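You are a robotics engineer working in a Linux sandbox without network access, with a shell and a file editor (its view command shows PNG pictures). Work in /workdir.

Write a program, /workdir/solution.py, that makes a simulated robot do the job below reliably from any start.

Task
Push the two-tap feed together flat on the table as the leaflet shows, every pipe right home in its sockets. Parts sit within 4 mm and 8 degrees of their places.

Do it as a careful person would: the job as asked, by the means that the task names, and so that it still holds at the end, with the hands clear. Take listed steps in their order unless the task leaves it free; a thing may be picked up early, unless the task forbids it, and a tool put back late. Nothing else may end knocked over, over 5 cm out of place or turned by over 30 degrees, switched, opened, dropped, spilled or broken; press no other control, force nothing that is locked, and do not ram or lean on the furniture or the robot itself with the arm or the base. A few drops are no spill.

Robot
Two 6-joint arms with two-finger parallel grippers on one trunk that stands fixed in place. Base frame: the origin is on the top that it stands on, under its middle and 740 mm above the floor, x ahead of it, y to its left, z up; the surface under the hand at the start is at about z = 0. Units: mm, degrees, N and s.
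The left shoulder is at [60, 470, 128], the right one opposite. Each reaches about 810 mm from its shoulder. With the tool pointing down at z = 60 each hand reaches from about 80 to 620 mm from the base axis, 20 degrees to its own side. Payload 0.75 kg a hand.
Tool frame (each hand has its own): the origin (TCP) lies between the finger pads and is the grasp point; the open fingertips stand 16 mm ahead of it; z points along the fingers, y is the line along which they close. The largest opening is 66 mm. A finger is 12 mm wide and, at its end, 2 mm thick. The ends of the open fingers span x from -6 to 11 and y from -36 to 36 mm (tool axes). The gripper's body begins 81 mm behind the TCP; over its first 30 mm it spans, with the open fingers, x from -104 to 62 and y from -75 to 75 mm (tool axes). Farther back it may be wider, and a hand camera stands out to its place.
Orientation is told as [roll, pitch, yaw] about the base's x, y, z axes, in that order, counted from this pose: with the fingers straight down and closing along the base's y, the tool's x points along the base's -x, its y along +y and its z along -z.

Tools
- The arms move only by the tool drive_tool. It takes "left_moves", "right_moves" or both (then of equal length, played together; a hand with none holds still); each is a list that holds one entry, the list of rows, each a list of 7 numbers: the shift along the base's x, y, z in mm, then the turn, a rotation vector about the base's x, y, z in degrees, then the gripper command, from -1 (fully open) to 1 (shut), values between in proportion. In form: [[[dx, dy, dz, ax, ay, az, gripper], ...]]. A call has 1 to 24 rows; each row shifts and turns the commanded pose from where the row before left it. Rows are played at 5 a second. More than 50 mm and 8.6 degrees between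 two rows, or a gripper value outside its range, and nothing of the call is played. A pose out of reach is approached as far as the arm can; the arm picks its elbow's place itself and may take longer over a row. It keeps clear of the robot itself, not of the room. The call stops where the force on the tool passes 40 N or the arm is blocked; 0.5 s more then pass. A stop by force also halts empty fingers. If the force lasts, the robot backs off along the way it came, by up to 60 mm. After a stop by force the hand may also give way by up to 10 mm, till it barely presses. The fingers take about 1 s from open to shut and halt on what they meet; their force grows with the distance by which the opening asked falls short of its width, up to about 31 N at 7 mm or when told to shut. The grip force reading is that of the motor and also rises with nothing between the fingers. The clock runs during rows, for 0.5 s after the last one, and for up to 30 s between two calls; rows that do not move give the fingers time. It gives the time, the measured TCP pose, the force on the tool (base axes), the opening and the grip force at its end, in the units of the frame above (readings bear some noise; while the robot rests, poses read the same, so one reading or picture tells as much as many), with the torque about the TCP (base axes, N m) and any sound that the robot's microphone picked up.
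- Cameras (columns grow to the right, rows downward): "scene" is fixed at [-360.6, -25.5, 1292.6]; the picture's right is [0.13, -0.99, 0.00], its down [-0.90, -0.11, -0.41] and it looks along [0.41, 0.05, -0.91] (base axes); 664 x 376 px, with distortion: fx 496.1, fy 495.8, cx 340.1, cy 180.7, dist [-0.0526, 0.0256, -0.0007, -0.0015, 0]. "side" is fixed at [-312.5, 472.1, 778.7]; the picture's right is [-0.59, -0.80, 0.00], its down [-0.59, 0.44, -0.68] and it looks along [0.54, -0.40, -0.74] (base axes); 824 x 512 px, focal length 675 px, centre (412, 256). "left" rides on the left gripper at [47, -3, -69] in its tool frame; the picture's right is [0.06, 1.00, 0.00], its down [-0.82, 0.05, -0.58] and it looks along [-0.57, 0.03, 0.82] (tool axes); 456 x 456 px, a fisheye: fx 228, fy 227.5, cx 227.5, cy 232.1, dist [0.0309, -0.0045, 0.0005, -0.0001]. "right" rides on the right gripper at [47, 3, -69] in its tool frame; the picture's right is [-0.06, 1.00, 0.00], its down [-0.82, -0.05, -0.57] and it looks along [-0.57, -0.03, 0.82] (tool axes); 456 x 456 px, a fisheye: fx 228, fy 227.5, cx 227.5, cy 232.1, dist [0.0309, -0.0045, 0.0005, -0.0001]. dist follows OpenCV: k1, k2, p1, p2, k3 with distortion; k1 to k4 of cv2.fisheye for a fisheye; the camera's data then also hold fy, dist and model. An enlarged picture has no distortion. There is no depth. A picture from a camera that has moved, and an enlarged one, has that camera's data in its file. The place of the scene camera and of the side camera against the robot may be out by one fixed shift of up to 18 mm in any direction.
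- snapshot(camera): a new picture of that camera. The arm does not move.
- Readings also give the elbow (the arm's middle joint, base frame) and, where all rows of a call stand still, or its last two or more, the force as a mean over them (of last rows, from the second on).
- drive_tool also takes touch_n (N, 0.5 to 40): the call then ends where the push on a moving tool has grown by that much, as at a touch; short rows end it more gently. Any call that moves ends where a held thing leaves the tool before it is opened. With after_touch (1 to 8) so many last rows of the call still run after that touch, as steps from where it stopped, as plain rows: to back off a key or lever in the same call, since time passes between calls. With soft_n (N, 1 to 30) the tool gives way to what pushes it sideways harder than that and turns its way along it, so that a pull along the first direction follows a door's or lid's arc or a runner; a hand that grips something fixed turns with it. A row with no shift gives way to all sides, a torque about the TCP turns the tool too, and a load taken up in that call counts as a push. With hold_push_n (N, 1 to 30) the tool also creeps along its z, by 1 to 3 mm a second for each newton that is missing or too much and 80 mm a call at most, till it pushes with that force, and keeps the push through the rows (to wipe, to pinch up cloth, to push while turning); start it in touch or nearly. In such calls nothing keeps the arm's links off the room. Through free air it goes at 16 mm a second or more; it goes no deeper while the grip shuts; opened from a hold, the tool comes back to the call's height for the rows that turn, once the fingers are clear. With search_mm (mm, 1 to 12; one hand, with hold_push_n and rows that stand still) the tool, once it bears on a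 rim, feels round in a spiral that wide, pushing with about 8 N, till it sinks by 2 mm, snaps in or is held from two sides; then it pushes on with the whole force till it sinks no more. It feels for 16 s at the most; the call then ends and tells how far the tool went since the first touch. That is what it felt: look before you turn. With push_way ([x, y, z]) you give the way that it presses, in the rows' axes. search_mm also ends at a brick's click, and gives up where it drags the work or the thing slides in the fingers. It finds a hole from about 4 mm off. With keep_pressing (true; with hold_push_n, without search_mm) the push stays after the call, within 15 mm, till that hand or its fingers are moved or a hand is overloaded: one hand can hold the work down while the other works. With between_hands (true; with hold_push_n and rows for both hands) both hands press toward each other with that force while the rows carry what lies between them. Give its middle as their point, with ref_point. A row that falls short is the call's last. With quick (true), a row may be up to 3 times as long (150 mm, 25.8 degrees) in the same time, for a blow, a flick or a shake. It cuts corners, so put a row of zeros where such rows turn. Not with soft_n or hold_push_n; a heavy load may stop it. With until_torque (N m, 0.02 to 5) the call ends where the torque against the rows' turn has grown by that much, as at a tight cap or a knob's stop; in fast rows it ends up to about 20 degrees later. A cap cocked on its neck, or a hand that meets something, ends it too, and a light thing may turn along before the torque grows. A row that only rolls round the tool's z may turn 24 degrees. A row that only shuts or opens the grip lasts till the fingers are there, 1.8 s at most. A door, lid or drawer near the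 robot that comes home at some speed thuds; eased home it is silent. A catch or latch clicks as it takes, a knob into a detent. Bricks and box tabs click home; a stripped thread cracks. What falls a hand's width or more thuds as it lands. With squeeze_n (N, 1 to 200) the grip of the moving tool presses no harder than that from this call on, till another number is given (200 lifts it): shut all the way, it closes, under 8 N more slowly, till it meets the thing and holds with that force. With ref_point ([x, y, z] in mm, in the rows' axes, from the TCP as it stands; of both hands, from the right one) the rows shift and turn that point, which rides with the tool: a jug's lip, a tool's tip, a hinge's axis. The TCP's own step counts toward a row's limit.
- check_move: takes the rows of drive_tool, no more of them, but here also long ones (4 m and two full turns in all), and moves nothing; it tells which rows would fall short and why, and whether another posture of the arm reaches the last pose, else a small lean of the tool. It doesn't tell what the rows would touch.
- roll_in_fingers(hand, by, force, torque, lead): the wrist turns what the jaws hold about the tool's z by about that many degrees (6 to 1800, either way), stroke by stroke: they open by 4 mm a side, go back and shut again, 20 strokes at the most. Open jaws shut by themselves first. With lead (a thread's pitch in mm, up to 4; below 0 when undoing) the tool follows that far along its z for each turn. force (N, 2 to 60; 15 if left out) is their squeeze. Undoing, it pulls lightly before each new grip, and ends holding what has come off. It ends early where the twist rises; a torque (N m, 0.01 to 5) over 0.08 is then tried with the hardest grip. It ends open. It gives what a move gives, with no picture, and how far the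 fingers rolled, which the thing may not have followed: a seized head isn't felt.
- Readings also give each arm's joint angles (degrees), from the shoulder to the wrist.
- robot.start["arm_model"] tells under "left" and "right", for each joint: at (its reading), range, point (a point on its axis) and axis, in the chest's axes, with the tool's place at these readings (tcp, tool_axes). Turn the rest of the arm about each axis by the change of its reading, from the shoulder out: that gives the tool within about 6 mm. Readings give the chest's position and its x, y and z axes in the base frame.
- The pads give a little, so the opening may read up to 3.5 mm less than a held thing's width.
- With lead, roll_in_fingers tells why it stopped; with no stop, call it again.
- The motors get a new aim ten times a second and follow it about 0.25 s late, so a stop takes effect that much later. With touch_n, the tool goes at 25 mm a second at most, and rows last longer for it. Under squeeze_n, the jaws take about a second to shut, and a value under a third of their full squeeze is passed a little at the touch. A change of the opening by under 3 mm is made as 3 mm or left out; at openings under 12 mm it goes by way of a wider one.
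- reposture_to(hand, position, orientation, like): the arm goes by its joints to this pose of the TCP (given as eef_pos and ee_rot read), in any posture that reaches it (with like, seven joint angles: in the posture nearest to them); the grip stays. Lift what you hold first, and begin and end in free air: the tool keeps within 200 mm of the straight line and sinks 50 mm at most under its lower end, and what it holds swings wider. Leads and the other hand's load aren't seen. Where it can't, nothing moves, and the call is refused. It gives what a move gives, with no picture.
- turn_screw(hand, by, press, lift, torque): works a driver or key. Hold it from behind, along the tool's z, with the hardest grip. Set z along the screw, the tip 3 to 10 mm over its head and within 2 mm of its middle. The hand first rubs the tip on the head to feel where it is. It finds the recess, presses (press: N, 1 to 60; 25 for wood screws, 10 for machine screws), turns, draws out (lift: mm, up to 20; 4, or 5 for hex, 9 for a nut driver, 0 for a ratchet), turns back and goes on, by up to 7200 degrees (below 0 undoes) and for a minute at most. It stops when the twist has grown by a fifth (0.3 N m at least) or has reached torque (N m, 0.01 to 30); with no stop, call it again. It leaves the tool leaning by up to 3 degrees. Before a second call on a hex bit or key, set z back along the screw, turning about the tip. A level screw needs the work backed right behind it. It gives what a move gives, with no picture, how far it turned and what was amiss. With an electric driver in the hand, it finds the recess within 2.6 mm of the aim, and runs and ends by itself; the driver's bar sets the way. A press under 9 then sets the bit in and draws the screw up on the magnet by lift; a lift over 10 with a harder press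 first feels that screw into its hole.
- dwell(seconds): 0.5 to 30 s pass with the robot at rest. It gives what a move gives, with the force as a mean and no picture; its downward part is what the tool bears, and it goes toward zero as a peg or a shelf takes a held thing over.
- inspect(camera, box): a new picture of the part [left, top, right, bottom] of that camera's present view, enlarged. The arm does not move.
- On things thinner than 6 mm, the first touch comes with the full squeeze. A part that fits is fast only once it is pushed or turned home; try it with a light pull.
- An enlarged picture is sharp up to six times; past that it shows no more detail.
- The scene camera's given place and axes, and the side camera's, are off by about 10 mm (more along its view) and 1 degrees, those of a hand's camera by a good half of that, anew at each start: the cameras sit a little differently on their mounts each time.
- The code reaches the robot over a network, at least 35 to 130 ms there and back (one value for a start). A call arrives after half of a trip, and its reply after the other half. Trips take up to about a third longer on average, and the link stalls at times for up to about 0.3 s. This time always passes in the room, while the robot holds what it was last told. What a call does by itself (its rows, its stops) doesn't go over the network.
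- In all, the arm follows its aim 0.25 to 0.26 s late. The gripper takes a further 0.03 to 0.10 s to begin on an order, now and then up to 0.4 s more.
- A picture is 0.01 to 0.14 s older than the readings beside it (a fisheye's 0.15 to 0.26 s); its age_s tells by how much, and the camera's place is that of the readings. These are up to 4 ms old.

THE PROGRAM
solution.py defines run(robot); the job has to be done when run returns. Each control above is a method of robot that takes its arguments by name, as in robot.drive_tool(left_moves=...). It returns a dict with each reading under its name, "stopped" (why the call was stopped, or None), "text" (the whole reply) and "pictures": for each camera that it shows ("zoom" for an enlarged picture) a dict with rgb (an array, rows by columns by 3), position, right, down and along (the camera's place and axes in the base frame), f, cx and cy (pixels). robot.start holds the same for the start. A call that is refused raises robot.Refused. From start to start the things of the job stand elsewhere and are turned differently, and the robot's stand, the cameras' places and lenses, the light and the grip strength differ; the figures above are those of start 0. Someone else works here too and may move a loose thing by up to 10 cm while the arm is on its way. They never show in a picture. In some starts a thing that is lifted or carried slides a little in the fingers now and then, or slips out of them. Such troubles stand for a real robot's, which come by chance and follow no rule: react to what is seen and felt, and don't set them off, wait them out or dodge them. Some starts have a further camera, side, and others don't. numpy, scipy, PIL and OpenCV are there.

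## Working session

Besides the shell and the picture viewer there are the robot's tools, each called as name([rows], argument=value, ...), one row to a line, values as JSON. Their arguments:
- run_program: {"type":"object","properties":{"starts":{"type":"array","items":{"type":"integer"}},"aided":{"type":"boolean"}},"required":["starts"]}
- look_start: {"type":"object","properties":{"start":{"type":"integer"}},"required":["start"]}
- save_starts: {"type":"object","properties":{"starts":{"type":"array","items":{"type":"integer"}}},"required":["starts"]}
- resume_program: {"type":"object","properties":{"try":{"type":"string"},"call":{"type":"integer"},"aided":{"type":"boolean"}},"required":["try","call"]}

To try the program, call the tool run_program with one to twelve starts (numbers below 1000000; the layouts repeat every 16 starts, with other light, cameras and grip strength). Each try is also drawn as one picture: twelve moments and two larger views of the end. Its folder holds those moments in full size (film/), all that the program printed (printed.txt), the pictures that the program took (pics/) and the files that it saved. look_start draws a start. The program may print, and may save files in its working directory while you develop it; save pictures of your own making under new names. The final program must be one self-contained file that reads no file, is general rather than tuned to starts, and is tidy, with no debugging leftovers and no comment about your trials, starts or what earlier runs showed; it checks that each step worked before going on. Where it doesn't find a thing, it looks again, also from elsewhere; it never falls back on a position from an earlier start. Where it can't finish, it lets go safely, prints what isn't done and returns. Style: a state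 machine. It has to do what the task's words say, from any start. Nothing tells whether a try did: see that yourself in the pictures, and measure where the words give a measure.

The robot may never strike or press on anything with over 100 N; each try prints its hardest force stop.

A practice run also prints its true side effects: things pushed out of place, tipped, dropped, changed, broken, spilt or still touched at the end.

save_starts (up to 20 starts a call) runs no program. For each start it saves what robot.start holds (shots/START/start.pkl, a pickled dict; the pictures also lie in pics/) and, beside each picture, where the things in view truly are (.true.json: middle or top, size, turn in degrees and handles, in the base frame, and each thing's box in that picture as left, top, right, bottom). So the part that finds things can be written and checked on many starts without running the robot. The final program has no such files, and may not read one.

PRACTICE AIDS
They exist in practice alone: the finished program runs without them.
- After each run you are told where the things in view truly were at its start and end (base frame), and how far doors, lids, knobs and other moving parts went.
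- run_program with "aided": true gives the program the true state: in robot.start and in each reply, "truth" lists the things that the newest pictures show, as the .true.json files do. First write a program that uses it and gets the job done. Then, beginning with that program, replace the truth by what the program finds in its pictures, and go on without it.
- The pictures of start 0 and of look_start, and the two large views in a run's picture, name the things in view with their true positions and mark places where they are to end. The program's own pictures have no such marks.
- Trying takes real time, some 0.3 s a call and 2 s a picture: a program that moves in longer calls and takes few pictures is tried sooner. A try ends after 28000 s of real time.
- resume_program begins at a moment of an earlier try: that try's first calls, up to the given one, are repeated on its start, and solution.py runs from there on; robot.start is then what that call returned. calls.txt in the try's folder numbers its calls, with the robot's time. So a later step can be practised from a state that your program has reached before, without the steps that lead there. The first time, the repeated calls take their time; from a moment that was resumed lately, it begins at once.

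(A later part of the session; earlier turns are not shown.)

```bash
cd /workdir && cat parts/40_pictures.py parts/50_arm.py
```

```text
# ---------------------------------------------------------------- pictures

FINGER_CORNER = np.array([8.0, FULL_OPENING / 2 + 0.5, 16.0])
FINGER_FACES = np.array([[0, -1, -0.02, -0.3], [0, 1, 0.3, 7], [1, 0, 0.27, 12.4], [-1, 0, 0.22, 4],
                         [0, 0, 1, 16], [0, 0, -1, 85]])
MAST_BALLS = np.array([[0, 0, 4, 56], [0, 0, 30, 52], [0, 0, 70, 40]]
                      + [[0.28 * (60 - z), 0, z, 30] for z in range(100, 600, 20)], float)
COLUMN_BALLS = np.array([[*shoulder(side)[:2], z, 68] for side in (1, -1) for z in (70, 125)])
PLINTH_BALLS = np.array([[*(shoulder(side)[:2] + (x, y)), z, radius] for side in (1, -1) for x, y, z, radius in
                         [(0, 0, 40, 107), *itertools.product((-95, -162), (-35, 35), [50], [42])]])
PATCH, WIDE_PATCH = (np.dstack(np.meshgrid(*[np.arange(-size, size + 1, 2.5)] * 2, [0.0])) for size in (70, 180))


def camera_frame(shot):
    axes = np.column_stack([shot["right"], shot["down"], shot["along"]])
    return frame(shot["position"], rot(rotvec(axes)))


def meets_balls(eye, rays, balls):
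    offset = balls[:, :3] - eye
    along = rays @ offset.T
    return np.any((along > 0) & (length(offset) ** 2 - along ** 2 < balls[:, 3] ** 2), 1)


def meets_solid(eye, rays, faces):
    """Which rays meet a convex solid; each face is an outward normal and a distance."""
    slope = rays @ faces[:, :3].T + 1e-12
    reach = (faces[:, 3] - faces[:, :3] @ eye) / slope
    return np.where(slope < 0, reach, 0).max(1) < np.where(slope > 0, reach, np.inf).min(1)


def meets_fingers(eye, rays, T, opening):
    left, right = (meets_solid(apply(inverse(T), eye) * mirror - opening / 2 * EY, rays @ T[:3, :3] * mirror,
                               FINGER_FACES + [0, 0, 0, 1]) for mirror in ([1, 1, 1], [1, -1, 1]))
    return left | right


def summit(score, steps):
    """Where each row of `score` peaks, between the steps, and the nearest step's index."""
    index, row = np.clip(score.argmax(1), 1, len(steps) - 2), np.arange(len(score))
    a, b, c = score[row, index - 1], score[row, index], score[row, index + 1]
    between = np.clip(0.5 * (a - c) / np.minimum(a - 2 * b + c, -1e-9), -1, 1)
    return steps[index] + between * (steps[1] - steps[0]), index


def unclipped(rgb):
    """A picture with the table's colour put back where wide stretches are washed out, and where that is."""
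    smooth = cv2.GaussianBlur(rgb, (0, 0), 1.5)
    warm = smooth[..., :2].max(2)
    washed = cv2.dilate(cv2.erode(1.0 * (warm > 247), np.ones((13, 13))), np.ones((23, 23))) > 0
    sound = smooth[(warm > 120) & (warm < 245)] + 1
    ratios = np.percentile(sound / sound[:, 2:], 70, axis=0) if len(sound) else 1
    restored = np.maximum(rgb, rgb[..., 2:] * ratios)
    return np.where(washed[..., None] & (rgb > 242), restored, rgb).astype(np.float32), washed


class Picture:
    """A hand camera's fisheye picture. The parts are bluer than the table, their brass is yellower."""

    def __init__(self, shot, arm):
        self.arm, self.joints = arm, arm.joints
        self.rgb, self.washed = unclipped(shot["rgb"].astype(np.float32))
        self.distortion = shot["dist"]
        self.focal, self.centre = np.array([shot["f"], shot["fy"]]), np.array([shot["cx"], shot["cy"]])
        smooth = cv2.GaussianBlur(self.rgb, (0, 0), 1.0)
        self.hue = np.log(smooth[..., :2].mean(2) + 6) - np.log(smooth[..., 2] + 6)
        self.light = smooth.mean(2)
        self.pixels = np.dstack(np.meshgrid(*map(np.arange, self.light.shape[::-1]))).astype(float)
        radius = length(self.pixels - self.centre)
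        lit = cv2.erode((self.light > 20).astype(np.uint8), np.ones((3, 3))) > 0
        self.inside = (radius < np.percentile(radius[lit], 99.8) - 5).astype(np.uint8)
        self.labels = None
        self.update_pose()

    def update_pose(self):
        self.T = self.arm.tool_at(self.joints) @ self.arm.mount
        self.eye = self.T[:3, 3]

    def stretch(self, angle):
        return np.polyval([*self.distortion[::-1], 1], angle ** 2)

    def project(self, points):
        local = (points - self.eye) @ self.T[:3, :3]
        angle = np.minimum(np.arctan2(length(local[..., :2]), local[..., 2]), 1.6)[..., None]
        return unit(local[..., :2]) * angle * self.stretch(angle) * self.focal + self.centre

    def rays(self, pixels):
        plane = (np.asarray(pixels, float) - self.centre) / self.focal
        angle = seen = length(plane)[..., None]
        for _ in range(4):
            angle = seen / self.stretch(angle)
        return np.concatenate([unit(plane) * np.sin(angle), np.cos(angle)], -1) @ self.T[:3, :3].T

    def on_plane(self, pixels, z):
        rays = self.rays(pixels)
        return self.eye + rays * (self.eye[2] - z) / np.maximum(-rays[..., 2:], 0.05)

    @staticmethod
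    def sample(image, pixels, mode=cv2.INTER_LINEAR, outside=0):
        if not pixels.size:
            return np.zeros(pixels.shape[:-1], image.dtype)
        grid = np.clip(pixels, -1e4, 1e4).astype(np.float32).reshape(len(pixels), -1, 2)
        values = cv2.remap(image, grid, None, mode, borderMode=cv2.BORDER_CONSTANT, borderValue=outside)
        return values.reshape(pixels.shape[:-1] + image.shape[2:])

    def label_at(self, pixels):
        return self.sample(self.labels, pixels, cv2.INTER_NEAREST, HIDDEN)

    def classify(self, hidden):
        """Labels each pixel; `hidden` tells which rays end on something known that is not a part."""
        rays = self.rays(self.pixels[1::3, 1::3])
        masked = hidden(self.eye, rays.reshape(-1, 3)).reshape(rays.shape[:2]) | (rays[..., 2] > -0.3)
        masked = cv2.resize(masked.astype(np.uint8), self.light.shape[::-1], interpolation=cv2.INTER_NEAREST)
        shown = (masked == 0) & (self.inside > 0)
        bright = shown & (self.light > 0.6 * np.percentile(self.light[self.inside > 0], 80))
        bright = bright if bright.any() else self.inside > 0
        blue = np.percentile(self.hue[bright], 60) - self.hue
        peak = np.minimum(cv2.dilate(blue, np.ones((7, 7))), 0.4)
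        base = np.clip(cv2.erode(blue, np.ones((9, 9))), 0, 0.1)
        self.shade = self.light / np.median(self.light[bright])
        self.labels = np.select([~shown, (peak > 0.16) & (blue > 0.38 * peak + 0.62 * base),
                                 (blue < -0.25) & (self.shade > 0.3), self.shade < 0.35, blue > 0.09],
                                [HIDDEN, GREY, BRASS, HIDDEN, PAPER], TABLE).astype(np.uint8)

    def edges(self, shape, T, others=(), hidden=None):
        """The visible edge points of a shape at T, with their places and directions in the picture."""
        points, tangents, normals, colours, creases = shape.outline(apply(inverse(T), self.eye))
        points, tangents, normals = apply(T, points), tangents @ T[:3, :3].T, normals @ T[:3, :3].T
        pixels, rays = self.project(points), unit(points + 0.9 * normals - self.eye)
        met = np.min([other.hit(at, self.eye, rays) for other, at in [(shape, T), *others]], 0)
        keep = met > length(points - self.eye) + np.where(creases, -5, 1.5)
        keep &= self.sample(self.inside, pixels, cv2.INTER_NEAREST) > 0
        if hidden:
            keep &= ~hidden(self.eye, rays)
        along = unit(self.project(points + 0.1 * tangents) - pixels)
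        across = along[:, ::-1] * [-1, 1]
        scale = 10 * np.sum(across * (self.project(points + 0.1 * normals) - pixels), 1)
        fields = dict(point=points, normal=normals, colour=colours, free=np.isinf(met) & ~creases, pixel=pixels,
                      along=along, across=across * np.sign(scale)[:, None], scale=np.abs(scale) + 1e-3)
        return {name: values[keep] for name, values in fields.items()}

    def offsets(self, edges, reach, sharp):
        """How far outside the predicted edges the real ones lie (mm), and how clear each is (0 to 1)."""
        spread = np.maximum(reach * edges["scale"], 2.0)[:, None]
        span = min(1.5 * spread.max(), 70) + 5
        steps, row = np.arange(-span, span + 0.1, 0.5 if sharp else 1.0), np.arange(len(spread))
        lines = edges["pixel"][:, None] + steps[:, None] * edges["across"][:, None]
        strips = lines[:, :, None] + np.array([-1.5, 0, 1.5])[:, None] * edges["along"][:, None, None]
        inside = gaussian_filter1d(self.sample(self.inside, lines, cv2.INTER_NEAREST) * 1.0, 3, axis=1) > 0.97
        window = np.exp(-0.5 * (steps / spread) ** 2) * (np.abs(steps) < 1.5 * spread) * inside
        if sharp:
            colour = self.sample(self.rgb, strips, cv2.INTER_CUBIC).mean(2)
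            slope = 2 * length(gaussian_filter1d(colour, 1.6, axis=1, order=1)
                               - gaussian_filter1d(colour, 5, axis=1, order=1))
            _, index = summit(slope * window, steps)
            between, _ = summit(np.take_along_axis(slope, index[:, None] + [-1, 0, 1], 1), np.array([-0.5, 0, 0.5]))
            clear = np.clip((slope[row, index] - 2) / 6, 0, 1) * inside[row, index]
            return (steps[index] + between) / edges["scale"], clear
        slope = gaussian_filter1d(self.sample(self.hue, strips).mean(2), 1.5, axis=1, order=1)
        slope *= np.where(edges["colour"] == BRASS, -1, 1)[:, None]
        slope *= np.clip(self.sample(self.light, lines) / 25 - 1, 0, 1)
        found, index = summit(slope * window, steps)
        clear = np.clip((slope[row, index] - 0.008) / 0.02, 0, 1) * edges["free"] * inside[row, index]
        return found / edges["scale"] + 0.4, clear

    def probes(self, edges, by):
        """Pixels `by` mm outside the free edges (inside, if negative)."""
        return (edges["pixel"] + by * edges["scale"][:, None] * edges["across"])[edges["free"]]

    def support(self, edges, inward=4):
        """How many edge points can be judged, and the shares with the part inside and none outside."""
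        inner, outer = (self.label_at(self.probes(edges, by)) for by in (-inward, 4))
        shown = inner != HIDDEN
        if shown.sum() < 20:
            return 0, 1.0, 1.0
        return shown.sum(), np.isin(inner[shown], (GREY, BRASS)).mean(), (outer != GREY).mean()

    def likeness(self, shape, poses, others):
        """For poses along a straight part's axis: on how many spots of that line the labels are as they should be."""
        spots = apply(poses[len(poses) // 2], [(x, y, 0) for x in range(-90, 91) for y in (-9, -5, 0, 5, 9)])
        pixels, rays = self.project(spots), unit(spots - self.eye)
        labels, glare = self.label_at(pixels), self.sample(self.shade.astype(np.float32), pixels) > 0.95
        rest = np.full(len(rays), np.inf)
        for other, T in others:
            rest = np.minimum(rest, other.hit(T, self.eye, rays))
        usable = (labels != HIDDEN) & (labels != PAPER) & ~(glare & (labels == GREY))
        scores = []
        for T in poses:
            hits = shape.hits(T, self.eye, rays)
            expected = np.where(hits.min(1) < rest, shape.tubes[hits.argmin(1), 7], labels)
            expected[np.isinf(hits.min(1)) & np.isinf(rest)] = TABLE
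            scores.append(np.sum((expected == labels) & usable) / 5)
        return np.array(scores)

    def match(self, blob):
        """The overlap, shape and pose of the part whose silhouette is most like a blob of pixels."""
        cells = (self.on_plane(self.pixels[blob], 15).mean(0) + PATCH).reshape(-1, 3)
        rays, pixels = unit(cells - self.eye), self.project(cells)
        filled = self.sample(blob.astype(np.uint8), pixels, cv2.INTER_NEAREST) > 0
        brass = filled & (self.label_at(pixels) == BRASS)
        if filled.sum() < 100:
            return 0, None, None
        centre = cells[filled].mean(0)

        def attempt(shape, yaw):
            T = flat(*centre[:2], shape.radius, yaw)
            T = shifted(T, -T[:3, :3] @ shape.balls[:, :3].mean(0))
            T = shifted(T, centre - cells[np.isfinite(shape.hit(T, self.eye, rays))].mean(0))
            covered = np.isfinite(shape.hit(T, self.eye, rays, swell=0.5))
            return (covered & filled).sum() / (covered | filled).sum(), shape, T

        def best(shape, yaws):
            return max((attempt(shape, yaw) for yaw in yaws), key=lambda entry: entry[0])

        if brass.sum() > 0.1 * filled.sum():
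            rough = [attempt(SOCKET, heading(cells[brass].mean(0) - centre))]
        else:
            along = heading(np.linalg.svd(cells[filled] - centre, full_matrices=False)[2][0])
            rough = [attempt(LONG_PIPE, along), attempt(SHORT_PIPE, along),
                     best(TEE, along + np.arange(0, 360, 30)), best(ELBOW, along + np.arange(15, 360, 30))]
        _, shape, T = max(rough, key=lambda entry: entry[0])
        return best(shape, heading(T[:3, 0]) + np.arange(-18, 19, 3))

    def misses(self, pixels, known):
        """Which pixels lie beside all the `known` shapes and poses."""
        rays, beside = self.rays(pixels), np.ones(pixels.shape[:-1], bool)
        for shape, T in known:
            near = beside & meets_balls(self.eye, rays, np.array([[*T[:3, 3], 65]]))
            beside[near] = np.isinf(shape.hit(T, self.eye, rays[near], swell=2))
        return beside

    def seek(self, shape, known):
        """How well, and at what pose, a shape fits best near the camera, though it may touch things or stand."""
        cells = np.r_[self.eye[:2], shape.radius] + WIDE_PATCH
        pixels = self.project(cells.reshape(-1, 3))
        labels = np.where(self.misses(pixels, known), self.label_at(pixels), TABLE).reshape(cells.shape[:2])

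        def attempt(T):
            rays = unit(np.r_[T[:2, 3], shape.radius] + PATCH - self.eye).reshape(-1, 3)
            hits = shape.hits(T, self.eye, rays).reshape(*PATCH.shape[:2], -1)
            covered = np.isfinite(hits.min(2)).astype(np.uint8)
            ring = cv2.dilate(covered, np.ones((7, 7))) > cv2.dilate(covered, np.ones((3, 3)))
            expected = np.where(covered, shape.tubes[hits.argmin(2), 7], TABLE)
            weights = 0.7 * covered / covered.sum() + 0.3 * ring / ring.sum()
            kernels = {label: weights * (expected == label) for label in (TABLE, GREY, BRASS)}
            kernels[HIDDEN] = 0.85 * weights * covered * abs(T[2, 0])  # an upright bore is dark
            score = sum(cv2.filter2D(1.0 * (labels == label), -1, kernel, borderType=cv2.BORDER_CONSTANT)
                        for label, kernel in kernels.items())
            return score.max(), frame((*cells.reshape(-1, 3)[score.argmax(), :2], T[2, 3]), T[:3, :3])

        poses = [flat(*self.eye[:2], shape.radius, yaw) for yaw in range(0, 360, 10)]
        if shape in (SOCKET, SHORT_PIPE):
            poses += [frame((*self.eye[:2], shape.reach), rot(tilt * EY)) for tilt in (90, -90)]
        return max((attempt(attempt(T)[1]) for T in poses), key=lambda entry: entry[0])

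    def strangers(self, known):
        """Overlaps, shapes and poses of whole parts in view that the `known` ones don't account for."""
        rest = np.isin(self.labels, (GREY, BRASS))
        rest[rest] = self.misses(self.pixels[rest], known)
        for operation, size in ((cv2.MORPH_CLOSE, 5), (cv2.MORPH_OPEN, 3)):
            rest = cv2.morphologyEx(rest.astype(np.uint8), operation, np.ones((size, size)))
        count, blobs, sizes, spots = cv2.connectedComponentsWithStats(rest)
        found = []
        for index in range(1, count):
            distance = length(self.on_plane(spots[index], 15) - self.eye)
            area = sizes[index, 4] * (distance / self.focal[0]) ** 2
            if distance > 1.9 * self.eye[2] or not 600 < area < 9000:
                continue
            blob = (blobs == index).astype(np.uint8)
            ring = cv2.dilate(blob, np.ones((13, 13))) > cv2.dilate(blob, np.ones((7, 7)))
            glare = np.median(self.light[blob > 0]) > 1.05 * np.median(self.light[ring])
            if (self.labels[ring] == TABLE).mean() > 0.4 and (self.labels[ring] == HIDDEN).mean() < 0.06 and not glare:
                found.append(self.match(blob > 0))
        return sorted((match for match in found if match[0] > 0.8), key=lambda match: -match[0])


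def find_mount(arm, pictures):
    """The camera's true place on the hand, from the corners of the open fingertips, or None."""
    light = np.max([picture.rgb.mean(2) / np.percentile(picture.rgb.mean(2), 80) for picture in pictures], 0)
    picture, tool, rays = pictures[-1], arm.tool_at(pictures[-1].joints), []
    for side in (-1, 1):
        expected = picture.project(apply(tool, FINGER_CORNER * [1, side, 1]))
        pixels = expected + np.dstack(np.meshgrid(*[np.arange(-45, 45, 0.25)] * 2))
        patch = picture.sample(light.astype(np.float32), pixels, cv2.INTER_CUBIC)
        dark = pixels[patch < (np.percentile(patch, 5) + np.percentile(patch, 70)) / 2]
        rays.append(picture.rays(dark[np.argmin(dark @ [0.5 * side, 1])]) @ tool[:3, :3])
    normal = unit(np.cross(*rays))
    turn = rot(np.degrees(np.cross(unit(EY - normal[1] * normal), EY)))
    rays = np.array(rays) @ turn.T
    ranges = np.linalg.lstsq(np.c_[-rays[0], rays[1]], 2 * FINGER_CORNER[1] * EY, rcond=None)[0]
    mount = frame(FINGER_CORNER * [1, 0, 1] - ranges @ rays / 2, turn @ arm.mount[:3, :3])
    change = difference(mount, arm.given_mount)
    return mount if length(change[:3]) < 22 and length(change[3:]) < 2.5 else None


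class Leaflet:
    """The standing leaflet: a tent whose frame lies in the middle of its front foot, x pointing back."""

    WIDTH, DEPTH, HEIGHT, LEAN = 420.0, 195.0, 268.0, np.radians(20)

    def __init__(self, T):
        self.T = T
        cosine, sine = np.cos(self.LEAN), np.sin(self.LEAN)
        self.faces = np.array([[-cosine, 0, sine, 0], [cosine, 0, sine, cosine * self.DEPTH], [0, 0, 1, self.HEIGHT],
                               [0, 1, 0, self.WIDTH / 2], [0, -1, 0, self.WIDTH / 2]])

    def gap(self, balls):
        beyond = apply(inverse(self.T), balls[:, :3]) @ self.faces[:, :3].T - self.faces[:, 3]
        pair = np.c_[beyond[:, :3].max(1), beyond[:, 3:].max(1)]
        return (length(np.maximum(pair, 0)) + np.minimum(pair.max(1), 0) - balls[:, 3]).min()

    def meets(self, eye, rays):
        return meets_solid(apply(inverse(self.T), eye), rays @ self.T[:3, :3], np.vstack([self.faces, [0, 0, -1, 0]]))

    @classmethod
    def find(cls, pictures, cell=4.0):
        """Looks for a straight foot with printed paper behind it and bare table in front and beside it."""
        grid = np.dstack(np.meshgrid(np.arange(-500, 700, cell), np.arange(-600, 600, cell), [0.0]))
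        votes = np.zeros(grid.shape[:2], np.float32)
        for picture in pictures:
            picture.update_pose()
            shade = picture.shade * picture.rgb.mean(2) / np.maximum(picture.light, 1)
            blank = cv2.morphologyEx(shade, cv2.MORPH_CLOSE, np.ones((7, 7)))
            table = (picture.labels == TABLE) & ~picture.washed
            ink = (shade < 0.6 * blank) & (blank > 0.7) & (cv2.blur(table * 1.0, (9, 9)) < 0.1) & (picture.inside > 0)
            white = np.isin(picture.labels, (PAPER, GREY)) | picture.washed & (picture.labels == TABLE)
            printed = (cv2.blur(ink * 1.0, (45, 45)) > 0.012) & white
            votes += picture.sample((1.0 * printed - table).astype(np.float32), picture.project(grid))
        votes = np.clip(votes, -1, 1)
        offsets = cell * np.dstack(np.meshgrid(*[np.arange(-64, 65)] * 2, [0.0]))

        def best(yaw):
            back, aside = np.moveaxis(np.abs(offsets @ rot(yaw * EZ) - 30 * EX)[..., :2], 2, 0)
            inner = np.clip((30 - back) / cell + 0.5, 0, 1) * np.clip((cls.WIDTH / 2 - aside) / cell + 0.5, 0, 1)
            outer = (offsets @ toward(yaw) > -25) & (offsets @ toward(yaw) < 60) & (aside < cls.WIDTH / 2 + 25)
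            kernel = (2 * inner - outer).astype(np.float32)
            score = cv2.filter2D(votes, -1, kernel, borderType=cv2.BORDER_CONSTANT) / np.abs(kernel).sum()
            score[(grid - 150 * EX) @ toward(yaw) < 0] = -1
            return score.max(), yaw, grid.reshape(-1, 3)[score.argmax()]

        yaw = max(map(best, range(0, 360, 6)), key=lambda entry: entry[0])[1]
        score, yaw, foot = max(map(best, range(yaw - 5, yaw + 6)), key=lambda entry: entry[0])
        return cls(flat(*foot, yaw)) if score > 0.5 else None


# ---------------------------------------------------------------- an arm

DEAD_BAND = np.array([0.15, 0.6, 0.34, 0.15, 0.12, 0.15])
BAND_GAIN = np.array([0.08, 0.2, 0.1, 0, 0, 0])


class Arm:
    """One arm. Its true pose is the read one, corrected by `errors`: six joint offsets, a shift and a tilt."""

    def __init__(self, name, index, start):
        self.name, self.side, self.slots = name, 1 - 2 * index, slice(12 * index, 12 * index + 12)
        self.errors, self.held, self.grip = np.zeros(12), None, -1.0
        self.read(start)
        self.given_mount = inverse(forward(self.side, self.joints)[0]) @ camera_frame(start["pictures"][name])
        self.mount, self.calibrated, self.last_seen = self.given_mount, False, self.tool
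        self.command, self.sag, self.band = self.joints, np.zeros(6), DEAD_BAND
        self.way = self.turned = np.zeros(6)

    def read(self, reply):
        roll, pitch, yaw = reply[self.name + "_ee_rot"]
        axes = rot(yaw * EZ) @ rot(pitch * EY) @ rot(roll * EX) @ np.diag([-1.0, 1, -1])
        self.joints = joints_for(self.side, frame(reply[self.name + "_eef_pos"], axes))
        self.opening = reply[self.name + "_grip_width"]

    def read_picture(self, shot):
        self.joints = joints_for(self.side, camera_frame(shot) @ inverse(self.given_mount))

    def tool_at(self, joints, errors=None):
        errors = self.errors if errors is None else errors
        T = forward(self.side, joints + errors[:6])[0]
        return frame(T[:3, 3] + errors[6:9], T[:3, :3] @ rot(errors[9:]))

    @property
    def tool(self):
        return self.tool_at(self.joints)

    def joints_to(self, T):
        """The readings at which the tool truly stands at T."""
        bare = frame(T[:3, 3] - self.errors[6:9], T[:3, :3] @ rot(-self.errors[9:]))
        return joints_for(self.side, bare) - self.errors[:6]

    def balls(self, joints=None, opening=None):
        joints = self.joints if joints is None else joints
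        return arm_balls(self.tool_at(joints), forward(self.side, joints)[1], opening or self.opening)

    def open_to(self, opening):
        self.grip = 1 - 2 * opening / FULL_OPENING

    def still(self):
        return [0.0] * 6 + [self.grip]

    def rows_to(self, command):
        step = difference(*(forward(self.side, q)[0] for q in (command, self.command)))
        count, self.command = int(max(length(step[:3]) / 48, length(step[3:]) / 8.3)) + 1, command
        return [(step / count).tolist() + [self.grip]] * count

    def rows(self, path, pace):
        """Rows that lead the readings along a path of joint angles, ahead of them by the joints' friction."""
        rows, here = [], self.joints
        for target in path:
            change = difference(*(forward(self.side, q)[0] for q in (target, here)))
            count = int(max(length(change[:3]) / pace, length(change[3:]) / 7, np.abs(target - here).max() / 7)) + 1
            way = np.sign(target - here) * (np.abs(target - here) > 0.05)
            self.turned = way * (way * self.way < 0) * (length(change) < 14)
            self.way = np.where(way, way, self.way)
            for here in np.linspace(here, np.where(way, target, here), count + 1)[1:]:
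                rows += self.rows_to(here - self.sag + self.band * way)
            rows.append(self.still())
        return rows + [self.still()] * 2 + self.rows_to(here - self.sag)

    def learn_across(self, T, axis):
        """Takes the sag from how a push along `axis` toward T has strayed sideways."""
        level = shifted(T, axis * ((self.tool - T)[:3, 3] @ axis))
        self.sag = self.sag + self.joints - self.joints_to(level)

    def learn(self):
        """Takes the sag from where a move has ended, and the friction from how a short move back has missed."""
        miss = self.joints - self.command - self.sag
        self.sag = self.sag + miss
        band = self.band - BAND_GAIN * self.turned * miss.clip(-0.4, 0.4)
        self.band = band.clip(0.4 * DEAD_BAND, 1.5 * DEAD_BAND)
```

```bash
cd /workdir && cat parts/60_map.py
```

```text
# ---------------------------------------------------------------- what is known of the table

SEARCH = ((8, False), (5, False), (2.5, False), (1.2, True), (0.7, True))
WIDE_SEARCH = ((18, False), (14, False), (10, False), *SEARCH)
SLIDE_SPREAD = (3, 0, 2, 0, 3, 0)
ARM_SPREAD = (1.2, 0.5, 0.5, 2.5, 2, 2.5, 5, 2.5, 1.5, 0.6, 0.6, 0.4)


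def twist_about(point):
    """Turns a shift and a turn about `point` into the same motion about the base's origin."""
    return np.block([[np.eye(3), np.radians(np.cross(np.eye(3), point))], [np.zeros((3, 3)), np.eye(3)]])


def levers(points, directions):
    """How far points move along their directions for each unit of a motion about the base's origin."""
    return np.c_[directions, np.radians(np.cross(points, directions))]


class Part:
    """One part. `local` is its pose on the table, or in the hand of the arm that holds it; None if unknown."""

    def __init__(self, shape, index):
        self.shape, self.slots = shape, slice(24 + 6 * index, 30 + 6 * index)
        self.local, self.arm, self.fitted = None, None, False
        self.seen, self.agreement, self.last_place = 0, 0.0, None

    @property
    def T(self):
        return self.arm.tool @ self.local if self.arm else self.local

    @property
    def balls(self):
        return placed(self.T, self.shape.balls)

    @property
    def loose(self):
        return self.local is not None and not self.arm and not self.fitted

    @property
    def standing(self):
        return self.loose and abs(self.T[2, 0]) > 0.7


class Joint:
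    """A port of a part that goes into, or over, a port of a part that is already in the feed."""

    def __init__(self, part, port, parent, parent_port):
        self.part, self.port, self.parent, self.parent_port = part, port, parent, parent_port

    @property
    def home(self):
        return self.part.shape.depths[self.port] + self.parent.shape.depths[self.parent_port]

    def frames(self):
        return self.part.T @ self.part.shape.ports[self.port], self.parent.T @ self.parent.shape.ports[self.parent_port]

    def state(self):
        """Depth, then the part's sideways offset and its turn against the parent's port (base axes)."""
        own, other = self.frames()
        axis, offset = (own if self.parent.shape.is_pipe else other)[:3, 0], own[:3, 3] - other[:3, 3]
        return (offset @ unit(own[:3, 0] - other[:3, 0]), offset - (offset @ axis) * axis,
                np.degrees(np.cross(own[:3, 0], other[:3, 0])))


class Map:
    """The parts' poses and the arms' errors, estimated together from the hand cameras' pictures."""

    def __init__(self, arms):
        self.arms, self.joints, self.leaflet = arms, [], None
        shapes = [shape for shape, count in KIT.items() for _ in range(count)]
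        self.parts = [Part(shape, index) for index, shape in enumerate(shapes)]
        self.covariance = np.diag(np.square(ARM_SPREAD * 2 + (1.0,) * 6 * len(shapes)))
        self.jumps, self.stir = np.zeros(len(self.covariance)), 0.0

    @property
    def known(self):
        return [part for part in self.parts if part.local is not None]

    @property
    def lost(self):
        return [part for part in self.parts if part.local is None]

    def blur(self, item, spread):
        self.covariance[item.slots, item.slots] += np.diag(np.square(spread))

    def reset(self, part, local, spread):
        part.local = local
        self.covariance[part.slots], self.covariance[:, part.slots] = 0, 0
        self.blur(part, spread)

    def lay(self, part, T, spread=15.0):
        """Notes that a part lies flat on the table at about T."""
        height = FITTING_RADIUS if part.fitted else part.shape.radius
        part.arm, part.last_place = None, T[:3, 3]
        self.stir += 1.5 * part.fitted
        self.reset(part, flat(*T[:2, 3], height, heading(T[:3, 0])), [spread, spread, 0.1, 0.1, 0.1, spread])

    def attach(self, part, arm):
        """Notes that the fingers have shut on a part, which centres it between them."""
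        local = inverse(arm.tool) @ part.T
        legs = [local @ port for port in part.shape.ports]
        leg = min(legs, key=lambda port: abs(port[1, 3]) + 20 * abs(port[1, 0]) + 0.1 * length(port[:3, 3]))
        axis = leg[:3, 0]
        contact = leg[:3, 3] + axis * (([PAD_X, 0, 7] - leg[:3, 3]) @ axis)
        turn = rot(np.degrees(np.cross(axis, unit(axis * [1, 0, 1]))))
        local = frame(contact * [1, 0, 1], turn) @ frame(-contact) @ local
        part.arm, arm.held = arm, part
        self.stir += 1.0 * part.fitted
        self.reset(part, local, [1.0, 1.0, 1.0, 1.0, 1.0, 1.0])

    def detach(self, arm):
        """Notes that the fingers no longer hold their part, and returns it."""
        part, arm.held = arm.held, None
        midway = (part.last_place + part.T[:3, 3]) / 2
        self.lay(part, part.T, 3.0)
        part.last_place = midway
        return part

    def join(self, joint):
        self.joints.append(joint)
        joint.part.fitted = joint.parent.fitted = True

    def lose(self, part):
        """Forgets where a part is, and that it was in the feed."""
        part.local, self.joints = None, [joint for joint in self.joints if joint.part is not part]
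        for other in self.parts:
            other.fitted = any(other in (joint.part, joint.parent) for joint in self.joints)

    def bears(self, part):
        return any(joint.parent is part for joint in self.joints)

    def hidden(self, eye, rays):
        """Which rays meet the robot itself or the leaflet."""
        met = self.leaflet.meets(eye, rays) if self.leaflet else np.zeros(len(rays), bool)
        for arm in self.arms:
            met |= meets_fingers(eye, rays, arm.tool, arm.opening)
            if length(apply(arm.tool, arm.mount[:3, 3]) - eye) > 20:
                met |= meets_balls(eye, rays, arm.balls()[2 * len(FINGER_BALLS) - 1:])
        return met | meets_balls(eye, rays, MAST_BALLS[:12]) | meets_balls(eye, rays, COLUMN_BALLS)

    @staticmethod
    def neighbours(part, poses):
        return [(other.shape, T) for other, T in poses.items()
                if other is not part and length(T[:3, 3] - poses[part][:3, 3]) < 150]

    def edges(self, picture, part, poses):
        return picture.edges(part.shape, poses[part], self.neighbours(part, poses), self.hidden)

    def in_view(self, picture, poses):
        margin = 60 * picture.focal[0] / picture.eye[2]
        return [part for part, T in poses.items() if length(T[:3, 3] - picture.eye) < 2.5 * picture.eye[2] + 60
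                and np.all(np.abs(picture.project(T[:3, 3]) - np.array(picture.light.shape[::-1]) / 2)
                           < np.array(picture.light.shape[::-1]) / 2 + margin)]

    def align(self, pictures, start):
        """A first estimate of the arms' errors: those with which the pictures agree on where the parts lie."""
        for picture in pictures:
            picture.update_pose()
        sightings = [(picture, shape, picture.project(T[:3, 3]))
                     for picture in pictures for _, shape, T in picture.strangers([])]
        pairs = [(i, j) for (i, first), (j, second) in itertools.combinations(enumerate(sightings), 2)
                 if first[0] is not second[0] and first[1] is second[1]]

        def misses(errors):
            for arm in self.arms:
                arm.errors = errors[arm.slots]
            for picture in pictures:
                picture.update_pose()
            spots = [picture.on_plane(pixel, shape.radius)[:2] for picture, shape, pixel in sightings]
            return np.reshape([spots[i] - spots[j] for i, j in pairs], (-1, 2))

        errors, prior = np.concatenate([arm.errors for arm in self.arms]), np.diag(1 / np.square(ARM_SPREAD * 2))
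        for reach in np.geomspace(start, 6, 10):
            J = np.transpose([(misses(errors + step) - misses(errors)).ravel() / 0.1 for step in 0.1 * np.eye(24)])
            miss = misses(errors)
            weighted = J.T * np.repeat(1 / (1 + (length(miss) / reach) ** 2) ** 2, 2) / (3 + reach / 4) ** 2
            self.covariance[:24, :24] = np.linalg.inv(prior + weighted @ J)
            errors = errors - self.covariance[:24, :24] @ (weighted @ miss.ravel() + prior @ errors)
        misses(errors)

    def observe(self, pictures, search):
        """Brings the map up to date with new pictures."""
        self.let_time_pass()
        newcomers = [part for picture in pictures for part in self.reconcile(picture)]
        self.adjust(pictures, search)
        if self.find_slides(pictures):
            self.adjust(pictures, search)
        for part in self.known:
            part.last_place = part.T[:3, 3]
        for picture in pictures:
            self.forget_absent(picture, newcomers)
        for joint in self.joints:
            if joint.state()[0] < 2 and not joint.part.arm and not self.bears(joint.part):
                self.lose(joint.part)

    def seek_lost(self, picture):
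        """Finds lost parts that touch something else or stand on end, the bigger kinds first."""
        for part in self.lost:
            score, T = picture.seek(part.shape, [(other.shape, other.T) for other in self.known])
            if score > 0.76:
                self.reset(part, T, [5, 5, 0.1, 0.1, 0.1, 5])
                self.adjust([picture], SEARCH)
                if part.seen < 50 or part.agreement < 0.5:
                    self.lose(part)

    def seek_in(self, picture, joint):
        """Finds a lost part if it sits in a joint, at whatever depth."""
        part, mouth = joint.part, joint.parent.T @ joint.parent.shape.ports[joint.parent_port]
        others = [(other.shape, other.T) for other in self.known]

        def attempt(depth):
            T = mouth @ flat(-depth, 0, 0, 180) @ inverse(part.shape.ports[joint.port])
            count, inside, outside = picture.support(picture.edges(part.shape, T, others, self.hidden))
            return (count > 35) * inside * outside, T

        score, T = max(map(attempt, np.arange(joint.home, 4, -3)), key=lambda entry: entry[0])
        if score > 0.8:
            self.reset(part, T, [3, 3, 1, 1, 1, 2])
            self.join(joint)
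            self.adjust([picture], SEARCH)
            if part.seen < 30 or part.agreement < 0.5:
                self.lose(part)

    def forget_absent(self, picture, newcomers):
        """Loses the parts that a near picture does not show where the map has them."""
        poses = {part: part.T for part in self.known}
        for part in self.in_view(picture, poses):
            if part.arm or self.bears(part) or length(part.T[:3, 3] - picture.eye) > 1.7 * picture.eye[2]:
                continue
            inside = picture.support(self.edges(picture, part, poses), 10 if part.fitted else 4)[1]
            needed = 0.25 if part.fitted or part.standing else 0.55
            if inside < needed or part in newcomers and part.agreement < 0.4:
                self.lose(part)

    def find_slides(self, pictures):
        """Edges say little of how far a straight part has slid in the fingers or out of its joint; labels do."""
        poses, shifts, found = {part: part.T for part in self.known}, np.arange(-30, 31, 2), False
        for part, T in poses.items():
            if (part.shape.is_pipe or part.shape is SOCKET) and not part.loose and not self.bears(part):
                slid = [T @ frame(shift * EX) for shift in shifts]
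                scores = np.zeros(len(shifts)) + sum(
                    picture.likeness(part.shape, slid, self.neighbours(part, poses)) for picture in pictures
                    if length(T[:3, 3] - picture.eye) < 1.5 * picture.eye[2] + 20)
                scores -= 0.4 * np.abs(shifts)
                if scores.max() > scores[shifts == 0] + 2.5:
                    part.local, found = part.local @ frame(shifts[scores.argmax()] * EX), True
                    self.blur(part, [3, 3, 1, 1, 1, 1])
        return found

    def let_time_pass(self):
        stir, self.stir = self.stir, 0.4
        for arm in self.arms:
            moved = difference(arm.tool, arm.last_seen)
            if arm.held and arm.held.fitted:
                stir += length(arm.held.T[:3, 3] - arm.held.last_place)
            travel = min(length(moved[:3]) + 2 * length(moved[3:]), 100) + (15 if arm.held else 0)
            self.blur(arm, [0] * 6 + [0.1 + 0.008 * travel] * 3 + [0.02 + 0.002 * travel] * 3)
            arm.last_seen = arm.tool
        for part in self.known:
            self.blur(part, [0.2, 0.2, 0, 0, 0, 0.2] if part.loose else
                      [0.5, 0.1, 0.3, 0.1, 0.4, 0.1] if part.arm else [stir] * 3 + [0.3 + 0.3 * stir] * 3)

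    def reconcile(self, picture):
        """Finds loose parts that are not where the map has them; returns those that it has entered anew."""
        poses = {part: part.T for part in self.known}
        sure = [part for part in self.known if part.standing or not part.loose]
        for part in self.in_view(picture, poses):
            count, inside, outside = picture.support(self.edges(picture, part, poses))
            if part.loose and count and min(inside, outside) > 0.9:
                sure.append(part)
        newcomers = []
        for _, shape, T in picture.strangers([(part.shape, poses[part]) for part in sure]):
            rivals = [part for part in self.parts if part.shape is shape and part not in sure]
            distances = [45 if part.local is None else length(part.T[:3, 3] - T[:3, 3]) for part in rivals]
            if min(distances, default=np.inf) > 150:
                continue
            part = rivals[int(np.argmin(distances))]
            sure.append(part)
            for other in self.known:
                if other not in sure and gaps(other.balls, placed(T, shape.balls)).min() < -18:
                    self.lose(other)
            if part.local is not None:
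                if shape.is_pipe and T[:3, 0] @ part.T[:3, 0] < 0:
                    T = T @ flat(0, 0, 0, 180)
                jump = difference(T, part.T)
                J = levers(np.tile(T[:3, 3], (2, 1)), np.eye(3)[:2]) @ (self.motion(part) - self.motion(picture.arm))
                if abs(jump[5]) < 15 and length(jump[:3]) < 4 + 3 * np.sqrt(np.trace(J @ self.covariance @ J.T)):
                    part.local = T
                    self.jumps[part.slots] += jump
                    continue
            self.lay(part, T)
            newcomers.append(part)
        return newcomers

    def motion(self, item):
        """How an arm's hand or a part moves, about the base's origin, with each of the unknowns."""
        J = np.zeros((6, len(self.covariance)))
        if isinstance(item, Arm):
            tool = item.tool
            steps = [difference(item.tool_at(item.joints, item.errors + step), tool) for step in 0.1 * np.eye(12)]
            J[:, item.slots] = twist_about(tool[:3, 3]) @ np.transpose(steps) / 0.1
        elif item.arm:
            J += self.motion(item.arm)
            J[:, item.slots] = twist_about(item.T[:3, 3]) @ np.kron(np.eye(2), item.arm.tool[:3, :3])
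        else:
            J[:, item.slots] = twist_about(item.T[:3, 3])
        return J

    def ties(self, motions):
        """Weighted equations for what is known without looking: joints are coaxial, the feed lies flat."""
        equations = [np.zeros((0, len(self.covariance) + 1))]
        for joint in self.joints:
            depth, offset, turn = joint.state()
            own, other = joint.frames()
            port = own if joint.part.shape.is_pipe else other
            axes = own[:3, :3].T
            rows = np.vstack([levers(np.tile(port[:3, 3], (3, 1)), axes), np.c_[np.zeros((2, 3)), axes[1:]]])
            wanted = np.r_[joint.home - depth, -axes[1:] @ offset, -axes[1:] @ turn]
            equations.append(np.c_[rows @ (motions[joint.part] - motions[joint.parent]), wanted]
                             / np.array([[0.8 if depth > joint.home else 8], [0.5], [0.5], [1.2], [1.2]]))
        lifted = any(arm.held and arm.held.fitted for arm in self.arms)
        for part in self.known:
            if part.fitted and not lifted:
                ends = apply(part.T, [port[:3, 3] for port in part.shape.ports] + [np.zeros(3)])
                rows = levers(ends, np.tile(EZ, (len(ends), 1))) @ motions[part]
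                equations.append(np.c_[rows, FITTING_RADIUS - ends[:, 2]] / (2.0 if part.shape.is_pipe else 0.4))
            if part.fitted and len(part.shape.ports) < 3 and part.shape is not ELBOW and not part.arm:
                equations.append(np.r_[np.r_[np.zeros(3), part.T[:3, 0]] @ motions[part], 0][None])
        return np.vstack(equations)

    def adjust(self, pictures, search):
        """Moves parts and hands till the parts' outlines lie on the edges in the pictures."""
        size, prior = len(self.covariance), np.linalg.inv(self.covariance)
        away, self.jumps = self.jumps, np.zeros(size)
        for reach, sharp in [(0, False)] * bool(self.joints) + list(search):
            motions = {item: self.motion(item) for item in self.arms + self.known}
            poses, blocks = {part: part.T for part in self.known}, []
            for picture in pictures if reach else ():
                picture.update_pose()
                for part in self.in_view(picture, poses):
                    edges = self.edges(picture, part, poses)
                    if len(edges["point"]) >= 8:
                        J = levers(edges["point"], edges["normal"]) @ (motions[part] - motions[picture.arm])
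                        blocks.append((part, J, edges["scale"], *picture.offsets(edges, reach, sharp)))
            ties = self.ties(motions)
            base, pull = prior + ties[:, :-1].T @ ties[:, :-1], ties[:, :-1].T @ ties[:, -1] - prior @ away
            step, biases = np.zeros(size), [0.0] * len(blocks)
            for lenience in (4, 2, 1, 1):
                H, g, fits = base.copy(), pull.copy(), []
                for index, (part, J, scale, offsets, clear) in enumerate(blocks):
                    noise = np.hypot(0.5 / scale, 0.1) if sharp else np.hypot(1 / scale, 0.5)
                    allowed = np.maximum(0.7 * noise, reach * (0.15 if sharp else 0.3))
                    miss = (offsets - J @ step - biases[index]) / allowed
                    weights = clear / (1 + (miss / lenience) ** 2) ** 2 / (2 * noise) ** 2
                    shared = weights / (weights.sum() + (0.4 * noise.mean()) ** -2)
                    biases[index] = shared @ (offsets - J @ step)
                    weighted = (J - shared @ J).T * weights
                    H, g = H + weighted @ J, g + weighted @ offsets
                    fits.append((part, (np.abs(miss) < 2) & (clear > 0.15)))
                step = np.linalg.solve(H, g)
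            away += step
            for arm in self.arms:
                arm.errors = arm.errors + step[arm.slots]
            for part in self.known:
                part.local = stepped(part.local, step[part.slots])
        self.covariance = np.linalg.inv(H)
        for picture in pictures:
            picture.update_pose()
        for part in self.parts:
            good = np.concatenate([[]] + [good for other, good in fits if other is part])
            part.seen, part.agreement = good.sum(), good.sum() / max(len(good), 1)
```

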